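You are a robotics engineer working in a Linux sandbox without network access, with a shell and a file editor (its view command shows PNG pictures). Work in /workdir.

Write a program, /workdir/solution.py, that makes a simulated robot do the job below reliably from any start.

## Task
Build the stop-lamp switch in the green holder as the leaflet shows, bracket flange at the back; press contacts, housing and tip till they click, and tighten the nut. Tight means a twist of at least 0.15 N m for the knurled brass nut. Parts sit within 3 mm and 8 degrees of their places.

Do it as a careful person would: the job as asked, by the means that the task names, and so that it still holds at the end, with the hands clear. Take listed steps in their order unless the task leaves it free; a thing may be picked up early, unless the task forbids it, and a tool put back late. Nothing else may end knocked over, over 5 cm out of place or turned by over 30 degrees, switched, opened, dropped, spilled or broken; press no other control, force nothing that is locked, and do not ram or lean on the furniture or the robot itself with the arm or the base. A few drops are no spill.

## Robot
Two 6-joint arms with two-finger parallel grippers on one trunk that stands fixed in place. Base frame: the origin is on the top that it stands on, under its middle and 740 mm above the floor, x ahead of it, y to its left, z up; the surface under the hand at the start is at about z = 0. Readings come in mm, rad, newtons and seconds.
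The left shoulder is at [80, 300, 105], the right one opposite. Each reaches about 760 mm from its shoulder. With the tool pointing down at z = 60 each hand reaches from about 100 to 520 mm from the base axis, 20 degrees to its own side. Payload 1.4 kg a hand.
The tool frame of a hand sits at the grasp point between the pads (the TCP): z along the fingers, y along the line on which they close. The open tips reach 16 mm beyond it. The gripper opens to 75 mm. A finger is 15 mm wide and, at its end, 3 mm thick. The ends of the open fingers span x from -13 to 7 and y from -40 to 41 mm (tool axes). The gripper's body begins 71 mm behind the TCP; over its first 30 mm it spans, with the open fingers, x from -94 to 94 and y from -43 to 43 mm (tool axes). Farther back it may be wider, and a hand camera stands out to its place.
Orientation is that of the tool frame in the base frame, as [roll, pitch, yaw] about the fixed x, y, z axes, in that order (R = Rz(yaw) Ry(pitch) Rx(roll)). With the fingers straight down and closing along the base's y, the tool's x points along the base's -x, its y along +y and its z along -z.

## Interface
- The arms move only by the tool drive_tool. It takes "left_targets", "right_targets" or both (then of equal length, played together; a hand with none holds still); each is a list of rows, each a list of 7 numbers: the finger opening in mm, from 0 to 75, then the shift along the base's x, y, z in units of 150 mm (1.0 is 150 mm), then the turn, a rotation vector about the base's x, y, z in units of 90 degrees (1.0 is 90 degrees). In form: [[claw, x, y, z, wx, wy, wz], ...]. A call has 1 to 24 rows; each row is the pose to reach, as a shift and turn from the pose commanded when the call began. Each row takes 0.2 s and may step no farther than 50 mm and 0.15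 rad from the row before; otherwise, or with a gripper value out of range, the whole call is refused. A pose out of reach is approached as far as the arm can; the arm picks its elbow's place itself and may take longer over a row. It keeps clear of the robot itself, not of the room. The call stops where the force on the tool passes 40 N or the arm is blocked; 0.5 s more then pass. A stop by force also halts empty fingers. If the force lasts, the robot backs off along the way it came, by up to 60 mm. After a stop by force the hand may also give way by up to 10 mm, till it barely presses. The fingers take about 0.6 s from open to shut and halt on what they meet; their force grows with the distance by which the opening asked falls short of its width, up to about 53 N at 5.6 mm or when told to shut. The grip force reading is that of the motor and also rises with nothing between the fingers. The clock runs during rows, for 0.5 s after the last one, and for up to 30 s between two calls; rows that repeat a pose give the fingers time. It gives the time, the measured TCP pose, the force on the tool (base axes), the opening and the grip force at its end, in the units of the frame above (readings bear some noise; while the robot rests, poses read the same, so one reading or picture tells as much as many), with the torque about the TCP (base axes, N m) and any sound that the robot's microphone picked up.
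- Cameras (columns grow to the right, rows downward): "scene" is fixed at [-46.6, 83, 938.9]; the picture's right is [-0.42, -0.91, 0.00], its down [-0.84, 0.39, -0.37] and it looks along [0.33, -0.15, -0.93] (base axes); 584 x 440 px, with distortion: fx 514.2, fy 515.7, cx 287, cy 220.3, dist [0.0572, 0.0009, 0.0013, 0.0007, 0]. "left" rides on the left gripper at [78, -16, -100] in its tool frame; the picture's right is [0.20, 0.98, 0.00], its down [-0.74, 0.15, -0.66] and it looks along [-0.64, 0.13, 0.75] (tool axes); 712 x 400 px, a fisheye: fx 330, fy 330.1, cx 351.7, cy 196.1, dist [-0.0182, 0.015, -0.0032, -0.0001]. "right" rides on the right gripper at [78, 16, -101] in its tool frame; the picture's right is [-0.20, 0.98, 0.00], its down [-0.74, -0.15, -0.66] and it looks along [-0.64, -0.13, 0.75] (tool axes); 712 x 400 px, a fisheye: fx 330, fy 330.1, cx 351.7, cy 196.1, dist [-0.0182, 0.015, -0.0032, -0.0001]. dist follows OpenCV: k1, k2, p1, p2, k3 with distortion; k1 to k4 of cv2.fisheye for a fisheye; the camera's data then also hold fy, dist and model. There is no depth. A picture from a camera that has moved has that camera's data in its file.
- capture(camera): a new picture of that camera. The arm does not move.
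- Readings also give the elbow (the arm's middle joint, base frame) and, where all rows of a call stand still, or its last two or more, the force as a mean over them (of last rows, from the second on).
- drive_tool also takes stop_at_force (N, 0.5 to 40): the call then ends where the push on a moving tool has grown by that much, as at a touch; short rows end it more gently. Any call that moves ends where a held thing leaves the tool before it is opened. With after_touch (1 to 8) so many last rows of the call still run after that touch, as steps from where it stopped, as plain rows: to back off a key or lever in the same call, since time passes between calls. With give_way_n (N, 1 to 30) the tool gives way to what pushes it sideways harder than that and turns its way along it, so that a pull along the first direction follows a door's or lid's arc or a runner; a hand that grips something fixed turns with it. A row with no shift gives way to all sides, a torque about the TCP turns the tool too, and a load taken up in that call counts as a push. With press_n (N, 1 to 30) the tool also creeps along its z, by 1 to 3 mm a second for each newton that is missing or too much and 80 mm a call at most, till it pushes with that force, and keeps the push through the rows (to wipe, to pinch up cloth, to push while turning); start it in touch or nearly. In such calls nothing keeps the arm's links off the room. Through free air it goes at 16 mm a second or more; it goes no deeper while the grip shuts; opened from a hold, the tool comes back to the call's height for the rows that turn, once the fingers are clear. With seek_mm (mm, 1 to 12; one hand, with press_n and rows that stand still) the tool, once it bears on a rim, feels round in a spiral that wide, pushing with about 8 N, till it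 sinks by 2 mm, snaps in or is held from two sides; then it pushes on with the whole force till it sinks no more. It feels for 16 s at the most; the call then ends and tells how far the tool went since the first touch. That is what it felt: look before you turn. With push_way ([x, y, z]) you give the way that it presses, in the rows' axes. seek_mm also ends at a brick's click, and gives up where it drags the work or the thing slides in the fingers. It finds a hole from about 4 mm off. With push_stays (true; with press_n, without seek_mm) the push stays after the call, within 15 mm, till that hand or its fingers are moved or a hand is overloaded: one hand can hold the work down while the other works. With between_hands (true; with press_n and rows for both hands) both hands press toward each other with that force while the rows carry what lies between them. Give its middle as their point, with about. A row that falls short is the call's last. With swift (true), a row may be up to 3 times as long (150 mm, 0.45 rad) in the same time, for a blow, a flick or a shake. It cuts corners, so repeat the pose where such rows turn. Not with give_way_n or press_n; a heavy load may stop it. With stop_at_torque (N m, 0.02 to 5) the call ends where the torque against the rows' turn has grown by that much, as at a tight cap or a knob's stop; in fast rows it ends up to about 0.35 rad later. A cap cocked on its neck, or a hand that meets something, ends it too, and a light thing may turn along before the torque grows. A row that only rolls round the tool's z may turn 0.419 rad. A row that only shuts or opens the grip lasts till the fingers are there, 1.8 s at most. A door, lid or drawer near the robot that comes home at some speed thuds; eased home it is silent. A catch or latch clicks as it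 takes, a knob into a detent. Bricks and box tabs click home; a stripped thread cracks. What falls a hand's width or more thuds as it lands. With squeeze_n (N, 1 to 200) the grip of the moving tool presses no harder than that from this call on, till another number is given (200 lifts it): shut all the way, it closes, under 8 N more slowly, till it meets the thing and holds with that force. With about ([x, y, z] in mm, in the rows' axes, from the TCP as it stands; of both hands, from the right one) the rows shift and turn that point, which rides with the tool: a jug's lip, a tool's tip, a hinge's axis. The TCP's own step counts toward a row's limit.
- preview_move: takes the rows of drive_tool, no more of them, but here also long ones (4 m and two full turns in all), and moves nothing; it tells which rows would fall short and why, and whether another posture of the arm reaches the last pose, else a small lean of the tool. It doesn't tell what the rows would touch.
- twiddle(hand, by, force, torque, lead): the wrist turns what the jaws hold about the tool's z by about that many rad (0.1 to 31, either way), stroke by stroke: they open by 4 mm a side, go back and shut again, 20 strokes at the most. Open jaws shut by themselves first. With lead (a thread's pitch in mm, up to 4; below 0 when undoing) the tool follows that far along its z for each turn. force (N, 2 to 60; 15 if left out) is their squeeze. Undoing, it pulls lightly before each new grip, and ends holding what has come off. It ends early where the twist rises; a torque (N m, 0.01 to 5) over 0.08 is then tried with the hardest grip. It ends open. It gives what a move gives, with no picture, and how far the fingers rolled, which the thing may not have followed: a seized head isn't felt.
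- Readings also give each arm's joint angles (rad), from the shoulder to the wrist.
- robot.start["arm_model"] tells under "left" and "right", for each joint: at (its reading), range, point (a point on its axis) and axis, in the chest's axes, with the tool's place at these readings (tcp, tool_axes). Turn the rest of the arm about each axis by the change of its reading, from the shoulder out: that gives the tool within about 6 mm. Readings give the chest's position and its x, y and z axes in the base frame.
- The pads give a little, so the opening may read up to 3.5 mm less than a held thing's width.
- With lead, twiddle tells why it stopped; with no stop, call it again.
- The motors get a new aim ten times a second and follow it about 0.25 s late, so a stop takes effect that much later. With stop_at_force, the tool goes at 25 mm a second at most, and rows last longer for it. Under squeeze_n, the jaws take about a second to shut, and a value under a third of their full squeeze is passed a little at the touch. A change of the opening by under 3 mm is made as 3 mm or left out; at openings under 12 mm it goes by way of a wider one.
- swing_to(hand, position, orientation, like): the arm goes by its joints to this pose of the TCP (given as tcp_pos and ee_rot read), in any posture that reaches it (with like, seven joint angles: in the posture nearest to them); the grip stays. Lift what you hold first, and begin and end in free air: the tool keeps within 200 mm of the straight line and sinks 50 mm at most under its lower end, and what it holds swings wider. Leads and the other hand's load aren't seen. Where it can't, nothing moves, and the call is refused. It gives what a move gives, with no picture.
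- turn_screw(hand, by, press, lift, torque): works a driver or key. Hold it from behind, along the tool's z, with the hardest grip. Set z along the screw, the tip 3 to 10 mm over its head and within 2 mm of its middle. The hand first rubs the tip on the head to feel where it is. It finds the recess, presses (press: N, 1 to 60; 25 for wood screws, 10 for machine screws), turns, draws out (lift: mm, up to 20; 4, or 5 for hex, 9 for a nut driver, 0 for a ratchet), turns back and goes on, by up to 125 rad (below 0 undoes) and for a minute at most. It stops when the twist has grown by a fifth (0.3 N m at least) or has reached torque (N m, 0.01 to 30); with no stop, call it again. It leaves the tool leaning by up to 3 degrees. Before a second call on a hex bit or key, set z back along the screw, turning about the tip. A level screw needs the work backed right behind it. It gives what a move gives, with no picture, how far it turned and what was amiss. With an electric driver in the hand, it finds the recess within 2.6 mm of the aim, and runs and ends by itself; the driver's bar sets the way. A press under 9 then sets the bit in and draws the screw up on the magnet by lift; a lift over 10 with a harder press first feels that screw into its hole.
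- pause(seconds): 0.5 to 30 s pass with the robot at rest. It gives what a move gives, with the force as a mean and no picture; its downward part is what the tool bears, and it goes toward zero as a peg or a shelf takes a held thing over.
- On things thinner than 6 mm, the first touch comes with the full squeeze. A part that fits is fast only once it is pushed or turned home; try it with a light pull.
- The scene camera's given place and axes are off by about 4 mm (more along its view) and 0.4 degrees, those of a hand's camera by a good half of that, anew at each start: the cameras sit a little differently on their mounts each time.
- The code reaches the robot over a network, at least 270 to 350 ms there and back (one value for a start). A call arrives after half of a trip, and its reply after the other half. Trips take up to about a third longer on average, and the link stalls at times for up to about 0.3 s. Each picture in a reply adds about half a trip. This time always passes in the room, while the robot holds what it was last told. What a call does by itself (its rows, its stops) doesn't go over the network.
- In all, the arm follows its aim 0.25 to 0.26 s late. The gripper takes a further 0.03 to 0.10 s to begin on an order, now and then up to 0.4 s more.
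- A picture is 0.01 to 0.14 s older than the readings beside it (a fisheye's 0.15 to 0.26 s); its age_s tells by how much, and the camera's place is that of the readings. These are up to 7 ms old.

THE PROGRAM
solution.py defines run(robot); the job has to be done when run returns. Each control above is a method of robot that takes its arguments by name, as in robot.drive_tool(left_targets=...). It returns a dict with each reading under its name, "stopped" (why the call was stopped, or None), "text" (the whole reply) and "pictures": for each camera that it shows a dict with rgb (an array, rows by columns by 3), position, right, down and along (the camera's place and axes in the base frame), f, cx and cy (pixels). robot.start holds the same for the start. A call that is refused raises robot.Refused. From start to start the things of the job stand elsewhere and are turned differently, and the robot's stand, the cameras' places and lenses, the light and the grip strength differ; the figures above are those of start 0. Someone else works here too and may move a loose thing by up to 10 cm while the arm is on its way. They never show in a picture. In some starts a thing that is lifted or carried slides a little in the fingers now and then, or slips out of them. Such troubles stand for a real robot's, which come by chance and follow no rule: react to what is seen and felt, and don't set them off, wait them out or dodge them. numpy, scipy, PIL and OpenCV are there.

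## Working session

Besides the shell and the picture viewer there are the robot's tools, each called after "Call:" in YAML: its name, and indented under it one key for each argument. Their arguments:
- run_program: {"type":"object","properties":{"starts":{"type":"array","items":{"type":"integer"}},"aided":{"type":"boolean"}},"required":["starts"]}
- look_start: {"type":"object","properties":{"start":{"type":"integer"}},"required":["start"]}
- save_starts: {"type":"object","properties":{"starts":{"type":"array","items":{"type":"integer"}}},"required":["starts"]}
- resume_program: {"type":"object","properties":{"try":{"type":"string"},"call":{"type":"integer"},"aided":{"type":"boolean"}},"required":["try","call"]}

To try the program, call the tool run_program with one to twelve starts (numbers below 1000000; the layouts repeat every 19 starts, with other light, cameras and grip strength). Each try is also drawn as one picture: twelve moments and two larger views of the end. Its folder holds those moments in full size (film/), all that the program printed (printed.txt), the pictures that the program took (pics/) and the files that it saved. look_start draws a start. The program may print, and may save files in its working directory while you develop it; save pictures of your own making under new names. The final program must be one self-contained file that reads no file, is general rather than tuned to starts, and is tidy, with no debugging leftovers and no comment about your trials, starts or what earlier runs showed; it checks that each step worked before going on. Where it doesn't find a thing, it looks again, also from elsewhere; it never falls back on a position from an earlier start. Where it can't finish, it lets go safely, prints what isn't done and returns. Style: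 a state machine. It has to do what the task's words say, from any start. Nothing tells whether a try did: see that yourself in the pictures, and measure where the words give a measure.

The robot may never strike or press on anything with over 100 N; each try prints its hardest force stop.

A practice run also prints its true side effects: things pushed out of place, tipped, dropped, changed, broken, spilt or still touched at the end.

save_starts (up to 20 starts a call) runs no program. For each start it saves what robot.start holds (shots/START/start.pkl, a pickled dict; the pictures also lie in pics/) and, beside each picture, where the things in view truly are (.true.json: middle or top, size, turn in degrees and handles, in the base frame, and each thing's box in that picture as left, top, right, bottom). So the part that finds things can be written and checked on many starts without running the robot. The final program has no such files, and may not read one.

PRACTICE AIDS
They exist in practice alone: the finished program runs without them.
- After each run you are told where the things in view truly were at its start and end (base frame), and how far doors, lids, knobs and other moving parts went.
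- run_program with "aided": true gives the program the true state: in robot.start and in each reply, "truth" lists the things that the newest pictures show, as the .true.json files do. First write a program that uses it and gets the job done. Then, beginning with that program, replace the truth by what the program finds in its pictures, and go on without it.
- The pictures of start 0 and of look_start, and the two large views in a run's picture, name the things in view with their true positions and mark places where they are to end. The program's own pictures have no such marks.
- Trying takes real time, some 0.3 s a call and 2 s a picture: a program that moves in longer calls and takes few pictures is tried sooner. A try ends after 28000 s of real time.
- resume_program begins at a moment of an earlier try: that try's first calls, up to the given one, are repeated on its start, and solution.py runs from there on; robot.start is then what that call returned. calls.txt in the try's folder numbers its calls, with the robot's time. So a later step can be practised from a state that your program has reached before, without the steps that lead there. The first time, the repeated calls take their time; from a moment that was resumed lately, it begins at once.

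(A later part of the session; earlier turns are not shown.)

Call:
run_program:
  starts: [20,21,22,23,24,25]

```text
start 20: the program ran to its end; ended at 1442 s after 877 calls; force stops 0; side effects: none; picture: runs/021_start20/film.png
truly, at the start (base frame, mm): white terminal base middle [363.0, -43.0, 14.0], turned 69.0 degrees; steel spring middle [358.0, 44.0, 7.0], turned 178.0 degrees; yellow slider middle [410.0, 160.0, 8.0], turned -40.0 degrees; black plunger middle [309.0, -36.0, 28.0], turned -43.0 degrees; pedal bracket middle [106.0, -115.0, 2.0], turned 40.0 degrees; steel washer middle [270.0, -228.0, 6.0], turned -99.0 degrees; brass contact middle [263.0, 97.0, 20.0], turned -90.0 degrees; brass contact middle [263.0, 59.0, 20.0], turned -90.0 degrees; blue switch housing middle [247.0, -88.0, 26.0], turned -145.0 degrees; knurled brass nut middle [326.0, -176.0, 5.0], turned 153.0 degrees; red rubber tip middle [317.0, -325.0, 6.0], turned 109.0 degrees; fifth switch plunger middle [405.0, 286.0, 31.0], slid to 0.0 (shut 0.0, open 8.0); white door switch middle [402.0, 287.0, 8.0], turned -20.0 degrees; sixth switch plunger middle [406.0, 225.0, 31.0], slid to 0.0 (shut 0.0, open 8.0); third switch plunger middle [325.0, 286.0, 31.0], slid to 0.0 (shut 0.0, open 8.0); white door switch middle [402.0, 224.0, 8.0], turned 7.0 degrees
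truly, at the end (base frame, mm): white terminal base middle [318.0, -80.0, 25.0], turned 89.0 degrees; black plunger middle [318.0, -80.0, 69.0], turned -76.0 degrees; pedal bracket middle [320.0, -80.0, 51.0], turned -93.0 degrees; steel washer middle [318.0, -80.0, 63.0], turned 178.0 degrees; blue switch housing middle [318.0, -80.0, 51.0], turned -90.0 degrees; knurled brass nut middle [318.0, -80.0, 69.0], turned 37.0 degrees; red rubber tip middle [318.0, -80.0, 88.0], turned 96.0 degrees; first switch plunger middle [246.0, 289.0, 31.0], slid to 0.0 (shut 0.0, open 8.0); white door switch middle [242.0, 289.0, 8.0], turned 13.0 degrees; third switch plunger middle [325.0, 286.0, 31.0], slid to 0.0 (shut 0.0, open 8.0); white door switch middle [322.0, 287.0, 8.0], turned -20.0 degrees; white door switch middle [242.0, 224.0, 8.0], turned 1.0 degrees; fourth switch plunger middle [326.0, 224.0, 31.0], slid to 0.0 (shut 0.0, open 8.0); white door switch middle [322.0, 224.0, 8.0], turned -4.0 degrees; fifth switch plunger middle [405.0, 286.0, 31.0], slid to 0.0 (shut 0.0, open 8.0); white door switch middle [402.0, 287.0, 8.0], turned -20.0 degrees
truly, parts that move: fifth switch plunger slides from 0 (shut) to 8 (open) mm: 0 at the start, 0 to 0 on the way, 0 at the end; sixth switch plunger slides from 0 (shut) to 8 (open) mm: 0 at the start, 0 to 0 on the way, 0 at the end; third switch plunger slides from 0 (shut) to 8 (open) mm: 0 at the start, 0 to 0 on the way, 0 at the end; first switch plunger slides from 0 (shut) to 8 (open) mm: 0 at the start, 0 to 0 on the way, 0 at the end; second switch plunger slides from 0 (shut) to 8 (open) mm: 0 at the start, 0 to 0 on the way, 0 at the end; fourth switch plunger slides from 0 (shut) to 8 (open) mm: 0 at the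 start, 0 to 0 on the way, 0 at the end
spring: the fingers can't get down beside it
nut: tightened with 0.21 N m
tip: it jams at the entry
The switch is built.

start 21: the program ran to its end; ended at 606 s after 334 calls; force stops 0; side effects: none; picture: runs/021_start21/film.png
truly, at the start (base frame, mm): white terminal base middle [392.0, -111.0, 14.0], turned 80.0 degrees; steel spring middle [425.0, 156.0, 7.0], turned 83.0 degrees; yellow slider middle [355.0, -7.0, 8.0], turned -172.0 degrees; black plunger middle [351.0, 110.0, 20.0], turned -56.0 degrees; pedal bracket middle [211.0, -85.0, 2.0], turned 139.0 degrees; steel washer middle [267.0, -226.0, 6.0], turned -91.0 degrees; brass contact middle [263.0, 97.0, 20.0], turned -90.0 degrees; brass contact middle [263.0, 59.0, 20.0], turned -90.0 degrees; blue switch housing middle [260.0, -80.0, 26.0], turned 94.0 degrees; knurled brass nut middle [333.0, -313.0, 5.0], turned 168.0 degrees; red rubber tip middle [154.0, -129.0, 6.0], turned -37.0 degrees; fifth switch plunger middle [405.0, 286.0, 31.0], slid to 0.0 (shut 0.0, open 8.0); white door switch middle [402.0, 287.0, 8.0], turned -20.0 degrees; sixth switch plunger middle [406.0, 225.0, 31.0], slid to 0.0 (shut 0.0, open 8.0); third switch plunger middle [325.0, 286.0, 31.0], slid to 0.0 (shut 0.0, open 8.0); white door switch middle [402.0, 224.0, 8.0], turned 7.0 degrees
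truly, at the end (base frame, mm): white terminal base middle [318.0, -80.0, 25.0], turned 90.0 degrees; steel spring middle [425.0, 156.0, 7.0], turned 83.0 degrees; yellow slider middle [355.0, -7.0, 8.0], turned -172.0 degrees; black plunger middle [351.0, 110.0, 20.0], turned -56.0 degrees; pedal bracket middle [211.0, -85.0, 2.0], turned 139.0 degrees; steel washer middle [267.0, -226.0, 6.0], turned -91.0 degrees; brass contact middle [328.0, -135.0, 5.0], turned 90.0 degrees; brass contact middle [102.0, -47.0, 1.0], turned 68.0 degrees; blue switch housing middle [260.0, -80.0, 26.0], turned 94.0 degrees; knurled brass nut middle [333.0, -313.0, 5.0], turned 168.0 degrees; red rubber tip middle [154.0, -129.0, 6.0], turned -37.0 degrees; first switch plunger middle [246.0, 289.0, 31.0], slid to 0.0 (shut 0.0, open 8.0); white door switch middle [242.0, 289.0, 8.0], turned 13.0 degrees; third switch plunger middle [325.0, 286.0, 31.0], slid to 0.0 (shut 0.0, open 8.0); white door switch middle [322.0, 287.0, 8.0], turned -20.0 degrees; second switch plunger middle [246.0, 224.0, 31.0], slid to 0.0 (shut 0.0, open 8.0)
truly, parts that move: fifth switch plunger slides from 0 (shut) to 8 (open) mm: 0 at the start, 0 to 0 on the way, 0 at the end; sixth switch plunger slides from 0 (shut) to 8 (open) mm: 0 at the start, 0 to 0 on the way, 0 at the end; third switch plunger slides from 0 (shut) to 8 (open) mm: 0 at the start, 0 to 0 on the way, 0 at the end; first switch plunger slides from 0 (shut) to 8 (open) mm: 0 at the start, 0 to 0 on the way, 0 at the end; second switch plunger slides from 0 (shut) to 8 (open) mm: 0 at the start, 0 to 0 on the way, 0 at the end; fourth switch plunger slides from 0 (shut) to 8 (open) mm: 0 at the start, 0 to 0 on the way, 0 at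 the end
right contact: it stops short of its seat
right contact: it stops short of its seat
right contact: it stops short of its seat
right contact: no grip fits
right contact: no grip fits
right contact: it stops short of its seat
right contact: it has left the fingers
right contact: no grip fits
right contact: no grip fits
right contact: no grip fits
right contact: no grip fits
Not done: right contact, left contact, spring, slider, plunger, housing, bracket, washer, nut, tip

start 22: the program ran to its end; ended at 794 s after 412 calls; force stops 0; side effects: none; picture: runs/021_start22/film.png
truly, at the start (base frame, mm): white terminal base middle [186.0, -186.0, 14.0], turned -16.0 degrees; steel spring middle [255.0, -49.0, 7.0], turned -43.0 degrees; yellow slider middle [213.0, 143.0, 8.0], turned 58.0 degrees; black plunger middle [409.0, -145.0, 20.0], turned -74.0 degrees; pedal bracket middle [321.0, 13.0, 2.0], turned -171.0 degrees; steel washer middle [261.0, -227.0, 6.0], turned -88.0 degrees; brass contact middle [263.0, 97.0, 20.0], turned -90.0 degrees; brass contact middle [263.0, 59.0, 20.0], turned -90.0 degrees; blue switch housing middle [390.0, 104.0, 26.0], turned -85.0 degrees; knurled brass nut middle [314.0, -338.0, 5.0], turned 99.0 degrees; red rubber tip middle [334.0, 101.0, 6.0], turned 12.0 degrees; fifth switch plunger middle [405.0, 286.0, 31.0], slid to 0.0 (shut 0.0, open 8.0); white door switch middle [402.0, 287.0, 8.0], turned -20.0 degrees; sixth switch plunger middle [406.0, 225.0, 31.0], slid to 0.0 (shut 0.0, open 8.0); third switch plunger middle [325.0, 286.0, 31.0], slid to 0.0 (shut 0.0, open 8.0); white door switch middle [402.0, 224.0, 8.0], turned 7.0 degrees
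truly, at the end (base frame, mm): white terminal base middle [318.0, -80.0, 25.0], turned -90.0 degrees; steel spring middle [255.0, -49.0, 7.0], turned -43.0 degrees; yellow slider middle [213.0, 143.0, 8.0], turned 58.0 degrees; black plunger middle [409.0, -145.0, 20.0], turned -74.0 degrees; pedal bracket middle [321.0, 13.0, 2.0], turned -171.0 degrees; steel washer middle [261.0, -227.0, 6.0], turned -88.0 degrees; brass contact middle [318.0, -89.0, 29.0], turned -89.0 degrees; blue switch housing middle [390.0, 104.0, 26.0], turned -85.0 degrees; knurled brass nut middle [314.0, -338.0, 5.0], turned 99.0 degrees; red rubber tip middle [334.0, 101.0, 6.0], turned 12.0 degrees; first switch plunger middle [246.0, 289.0, 31.0], slid to 0.0 (shut 0.0, open 8.0); white door switch middle [242.0, 289.0, 8.0], turned 13.0 degrees; third switch plunger middle [325.0, 286.0, 31.0], slid to 0.0 (shut 0.0, open 8.0); white door switch middle [322.0, 287.0, 8.0], turned -20.0 degrees; second switch plunger middle [246.0, 224.0, 31.0], slid to 0.0 (shut 0.0, open 8.0); white door switch middle [242.0, 224.0, 8.0], turned 1.0 degrees
truly, parts that move: fifth switch plunger slides from 0 (shut) to 8 (open) mm: 0 at the start, 0 to 0 on the way, 0 at the end; sixth switch plunger slides from 0 (shut) to 8 (open) mm: 0 at the start, 0 to 0 on the way, 0 at the end; third switch plunger slides from 0 (shut) to 8 (open) mm: 0 at the start, 0 to 0 on the way, 0 at the end; first switch plunger slides from 0 (shut) to 8 (open) mm: 0 at the start, 0 to 0 on the way, 0 at the end; second switch plunger slides from 0 (shut) to 8 (open) mm: 0 at the start, 0 to 0 on the way, 0 at the end; fourth switch plunger slides from 0 (shut) to 8 (open) mm: 0 at the start, 0 to 0 on the way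, 0 at the end
base: stopped in row 8 (right hand): the held thing left the tool; the commanded pose is now the measured one
base: it has left the fingers
base: stopped in row 8 (right hand): the held thing left the tool; the commanded pose is now the measured one
left contact: stopped in row 3 (right hand): the arm was blocked; the commanded pose is now the measured one
left contact: it is nowhere to be seen
left contact: it is nowhere to be seen
Not done: left contact, spring, slider, plunger, housing, bracket, washer, nut, tip

start 23: the program ran to its end; ended at 648 s after 377 calls; force stops 0; side effects: none; picture: runs/021_start23/film.png
truly, at the start (base frame, mm): white terminal base middle [259.0, -76.0, 14.0], turned -100.0 degrees; steel spring middle [449.0, 103.0, 7.0], turned -69.0 degrees; yellow slider middle [339.0, 132.0, 8.0], turned -16.0 degrees; black plunger middle [318.0, -292.0, 20.0], turned -94.0 degrees; pedal bracket middle [157.0, -112.0, 2.0], turned -68.0 degrees; steel washer middle [263.0, -247.0, 18.0], turned -90.0 degrees; brass contact middle [263.0, 97.0, 20.0], turned -90.0 degrees; brass contact middle [263.0, 59.0, 20.0], turned -90.0 degrees; blue switch housing middle [274.0, -378.0, 26.0], turned -118.0 degrees; knurled brass nut middle [350.0, -153.0, 5.0], turned -120.0 degrees; red rubber tip middle [375.0, 8.0, 6.0], turned -87.0 degrees; fifth switch plunger middle [405.0, 286.0, 31.0], slid to 0.0 (shut 0.0, open 8.0); white door switch middle [402.0, 287.0, 8.0], turned -20.0 degrees; sixth switch plunger middle [406.0, 225.0, 31.0], slid to 0.0 (shut 0.0, open 8.0); third switch plunger middle [325.0, 286.0, 31.0], slid to 0.0 (shut 0.0, open 8.0); white door switch middle [402.0, 224.0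, 8.0], turned 7.0 degrees
truly, at the end (base frame, mm): white terminal base middle [134.0, -27.0, 14.0], turned 76.0 degrees; steel spring middle [449.0, 103.0, 7.0], turned -69.0 degrees; yellow slider middle [339.0, 132.0, 8.0], turned -16.0 degrees; black plunger middle [318.0, -292.0, 20.0], turned -94.0 degrees; pedal bracket middle [157.0, -112.0, 2.0], turned -68.0 degrees; steel washer middle [263.0, -247.0, 18.0], turned -90.0 degrees; brass contact middle [263.0, 97.0, 20.0], turned -90.0 degrees; brass contact middle [263.0, 59.0, 20.0], turned -90.0 degrees; blue switch housing middle [274.0, -378.0, 26.0], turned -118.0 degrees; knurled brass nut middle [350.0, -153.0, 5.0], turned -120.0 degrees; red rubber tip middle [375.0, 8.0, 6.0], turned -87.0 degrees; fourth switch plunger middle [326.0, 224.0, 31.0], slid to 0.0 (shut 0.0, open 8.0); white door switch middle [322.0, 224.0, 8.0], turned -4.0 degrees; fifth switch plunger middle [405.0, 286.0, 31.0], slid to 0.0 (shut 0.0, open 8.0); white door switch middle [402.0, 287.0, 8.0], turned -20.0 degrees; sixth switch plunger middle [406.0, 225.0, 31.0], slid to 0.0 (shut 0.0, open 8.0)
truly, parts that move: fifth switch plunger slides from 0 (shut) to 8 (open) mm: 0 at the start, 0 to 0 on the way, 0 at the end; sixth switch plunger slides from 0 (shut) to 8 (open) mm: 0 at the start, 0 to 0 on the way, 0 at the end; third switch plunger slides from 0 (shut) to 8 (open) mm: 0 at the start, 0 to 0 on the way, 0 at the end; first switch plunger slides from 0 (shut) to 8 (open) mm: 0 at the start, 0 to 0 on the way, 0 at the end; second switch plunger slides from 0 (shut) to 8 (open) mm: 0 at the start, 0 to 0 on the way, 0 at the end; fourth switch plunger slides from 0 (shut) to 8 (open) mm: 0 at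 the start, 0 to 0 on the way, 0 at the end
base: it stops short of its seat
base: it stops short of its seat
base: it stops short of its seat
base: it stops short of its seat
base: it stops short of its seat
base: it stops short of its seat
base: it stops short of its seat
Not done: base, right contact, left contact, spring, slider, plunger, housing, bracket, washer, nut, tip

start 24: the program ran to its end; ended at 1232 s after 668 calls; force stops 0; side effects: none; picture: runs/021_start24/film.png
truly, at the start (base frame, mm): white terminal base middle [337.0, -140.0, 14.0], turned 148.0 degrees; steel spring middle [325.0, 17.0, 7.0], turned -159.0 degrees; yellow slider middle [308.0, -311.0, 8.0], turned 25.0 degrees; black plunger middle [331.0, -229.0, 20.0], turned -83.0 degrees; pedal bracket middle [240.0, -131.0, 2.0], turned -159.0 degrees; steel washer middle [261.0, -213.0, 6.0], turned -82.0 degrees; blue switch housing middle [192.0, 2.0, 26.0], turned 12.0 degrees; knurled brass nut middle [378.0, -209.0, 5.0], turned -85.0 degrees; red rubber tip middle [385.0, -381.0, 6.0], turned -154.0 degrees; fifth switch plunger middle [405.0, 286.0, 31.0], slid to 0.0 (shut 0.0, open 8.0); white door switch middle [402.0, 287.0, 8.0], turned -20.0 degrees; sixth switch plunger middle [406.0, 225.0, 31.0], slid to 0.0 (shut 0.0, open 8.0); third switch plunger middle [325.0, 286.0, 31.0], slid to 0.0 (shut 0.0, open 8.0); white door switch middle [402.0, 224.0, 8.0], turned 7.0 degrees; white door switch middle [322.0, 287.0, 8.0], turned -20.0 degrees; fourth switch plunger middle [326.0, 224.0, 31.0], slid to 0.0 (shut 0.0, open 8.0)
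truly, at the end (base frame, mm): white terminal base middle [318.0, -80.0, 25.0], turned 89.0 degrees; black plunger middle [317.0, -80.0, 69.0], turned -160.0 degrees; pedal bracket middle [240.0, -131.0, 2.0], turned -159.0 degrees; steel washer middle [261.0, -213.0, 6.0], turned -82.0 degrees; blue switch housing middle [318.0, -80.0, 51.0], turned 89.0 degrees; knurled brass nut middle [378.0, -209.0, 5.0], turned -85.0 degrees; white door switch middle [242.0, 289.0, 8.0], turned 13.0 degrees; white door switch middle [322.0, 287.0, 8.0], turned -20.0 degrees; white door switch middle [242.0, 224.0, 8.0], turned 1.0 degrees; fourth switch plunger middle [326.0, 224.0, 31.0], slid to 0.0 (shut 0.0, open 8.0); white door switch middle [322.0, 224.0, 8.0], turned -4.0 degrees; white door switch middle [402.0, 287.0, 8.0], turned -20.0 degrees; white door switch middle [402.0, 224.0, 8.0], turned 7.0 degrees; leaflet middle [557.0, 430.0, 133.0], turned -90.0 degrees; leaflet middle [559.0, -71.0, 133.0], turned -106.0 degrees
truly, parts that move: fifth switch plunger slides from 0 (shut) to 8 (open) mm: 0 at the start, 0 to 0 on the way, 0 at the end; sixth switch plunger slides from 0 (shut) to 8 (open) mm: 0 at the start, 0 to 0 on the way, 0 at the end; third switch plunger slides from 0 (shut) to 8 (open) mm: 0 at the start, 0 to 0 on the way, 0 at the end; fourth switch plunger slides from 0 (shut) to 8 (open) mm: 0 at the start, 0 to 0 on the way, 0 at the end; first switch plunger slides from 0 (shut) to 8 (open) mm: 0 at the start, 0 to 0 on the way, 0 at the end; second switch plunger slides from 0 (shut) to 8 (open) mm: 0 at the start, 0 to 0 on the way, 0 at the end
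left contact: stopped in row 21 (right hand): the arm was blocked (forearm on something outside); the commanded pose is now the measured one
slider: stopped in row 5 (right hand): the held thing left the tool; the commanded pose is now the measured one
bracket: no grip fits
bracket: no grip fits
bracket: no grip fits
bracket: no grip fits
bracket: no grip fits
bracket: no grip fits
bracket: no grip fits
bracket: no grip fits
bracket: no grip fits
bracket: no grip fits
bracket: no grip fits
bracket: no grip fits
Not done: bracket, washer, nut, tip

start 25: the program ran to its end; ended at 1224 s after 642 calls; force stops 0; side effects: none; picture: runs/021_start25/film.png
truly, at the start (base frame, mm): white terminal base middle [345.0, 119.0, 14.0], turned -23.0 degrees; steel spring middle [279.0, 172.0, 7.0], turned 12.0 degrees; yellow slider middle [76.0, 24.0, 8.0], turned -22.0 degrees; black plunger middle [173.0, -118.0, 20.0], turned -170.0 degrees; pedal bracket middle [96.0, -122.0, 2.0], turned 20.0 degrees; steel washer middle [213.0, -247.0, 18.0], turned -90.0 degrees; blue switch housing middle [323.0, -260.0, 26.0], turned 56.0 degrees; knurled brass nut middle [278.0, -139.0, 5.0], turned -159.0 degrees; red rubber tip middle [267.0, -296.0, 6.0], turned 91.0 degrees; fifth switch plunger middle [355.0, 286.0, 31.0], slid to 0.0 (shut 0.0, open 8.0); white door switch middle [352.0, 287.0, 8.0], turned -20.0 degrees; sixth switch plunger middle [356.0, 225.0, 31.0], slid to 0.0 (shut 0.0, open 8.0); white door switch middle [352.0, 224.0, 8.0], turned 7.0 degrees; leaflet middle [513.0, -189.0, 133.0], turned -94.0 degrees; third switch plunger middle [275.0, 286.0, 31.0], slid to 0.0 (shut 0.0, open 8.0); white door switch middle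 [272.0, 287.0, 8.0], turned -20.0 degrees
truly, at the end (base frame, mm): white terminal base middle [268.0, -80.0, 25.0], turned -90.0 degrees; black plunger middle [268.0, -80.0, 69.0], turned 53.0 degrees; pedal bracket middle [96.0, -122.0, 2.0], turned 20.0 degrees; steel washer middle [213.0, -247.0, 18.0], turned -90.0 degrees; blue switch housing middle [268.0, -80.0, 51.0], turned 90.0 degrees; knurled brass nut middle [278.0, -139.0, 5.0], turned -159.0 degrees; red rubber tip middle [267.0, -296.0, 6.0], turned 91.0 degrees; white door switch middle [272.0, 287.0, 8.0], turned -20.0 degrees; white door switch middle [192.0, 289.0, 8.0], turned 13.0 degrees; white door switch middle [352.0, 287.0, 8.0], turned -20.0 degrees; white door switch middle [272.0, 224.0, 8.0], turned -4.0 degrees; white door switch middle [192.0, 224.0, 8.0], turned 1.0 degrees; white door switch middle [352.0, 224.0, 8.0], turned 7.0 degrees; leaflet middle [507.0, 430.0, 133.0], turned -90.0 degrees; leaflet middle [513.0, -189.0, 133.0], turned -94.0 degrees
truly, parts that move: fifth switch plunger slides from 0 (shut) to 8 (open) mm: 0 at the start, 0 to 0 on the way, 0 at the end; sixth switch plunger slides from 0 (shut) to 8 (open) mm: 0 at the start, 0 to 0 on the way, 0 at the end; third switch plunger slides from 0 (shut) to 8 (open) mm: 0 at the start, 0 to 0 on the way, 0 at the end; fourth switch plunger slides from 0 (shut) to 8 (open) mm: 0 at the start, 0 to 0 on the way, 0 at the end; first switch plunger slides from 0 (shut) to 8 (open) mm: 0 at the start, 0 to 0 on the way, 0 at the end; second switch plunger slides from 0 (shut) to 8 (open) mm: 0 at the start, 0 to 0 on the way, 0 at the end
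slider: it jams at the entry
bracket: no grip fits
bracket: stopped in row 4 (right hand): the arm was blocked (forearm on something outside); the commanded pose is now the measured one
bracket: no grip fits
bracket: no grip fits
bracket: no grip fits
bracket: no grip fits
bracket: no grip fits
bracket: no grip fits
bracket: no grip fits
bracket: no grip fits
bracket: no grip fits
bracket: no grip fits
Not done: bracket, washer, nut, tip
```

```bash
cd /workdir && ls && wc -l src/* && cat lg build.sh && mkdir -p bak/src_04 && cp src/* bak/src_04/
```

```text
__pycache__
bak
build.sh
cal1.pkl
cal1.py
cal2.py
cal3.py
cal4.py
cal5.py
dev.py
ed.py
exp
fake.py
finger.pkl
kin.py
lg
p.py
pics
runs
sheet.py
shots
solution.py
src
start0
t.py
t2.py
t3.py
t4.py
tools.py
v
views.pkl
   226 src/a_geometry.py
   379 src/b_vision.py
   227 src/c_models.py
   327 src/d_arm.py
   251 src/e_bench.py
   242 src/f_find.py
   198 src/g_plan.py
   100 src/h_setup.py
   597 src/i_job.py
  2547 total
#!/bin/bash
# lg RUN [start]: log of a run
cat /workdir/runs/$1_start${2:-*}/log.txt | cut -c1-${W:-330}
#!/bin/bash
# build.sh [exp file]: concatenates src into solution.py, plus an optional development tail
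cd /workdir; cat src/*.py "$@" > solution.py; python3 -m py_compile solution.py && rm -rf __pycache__/solution*
```

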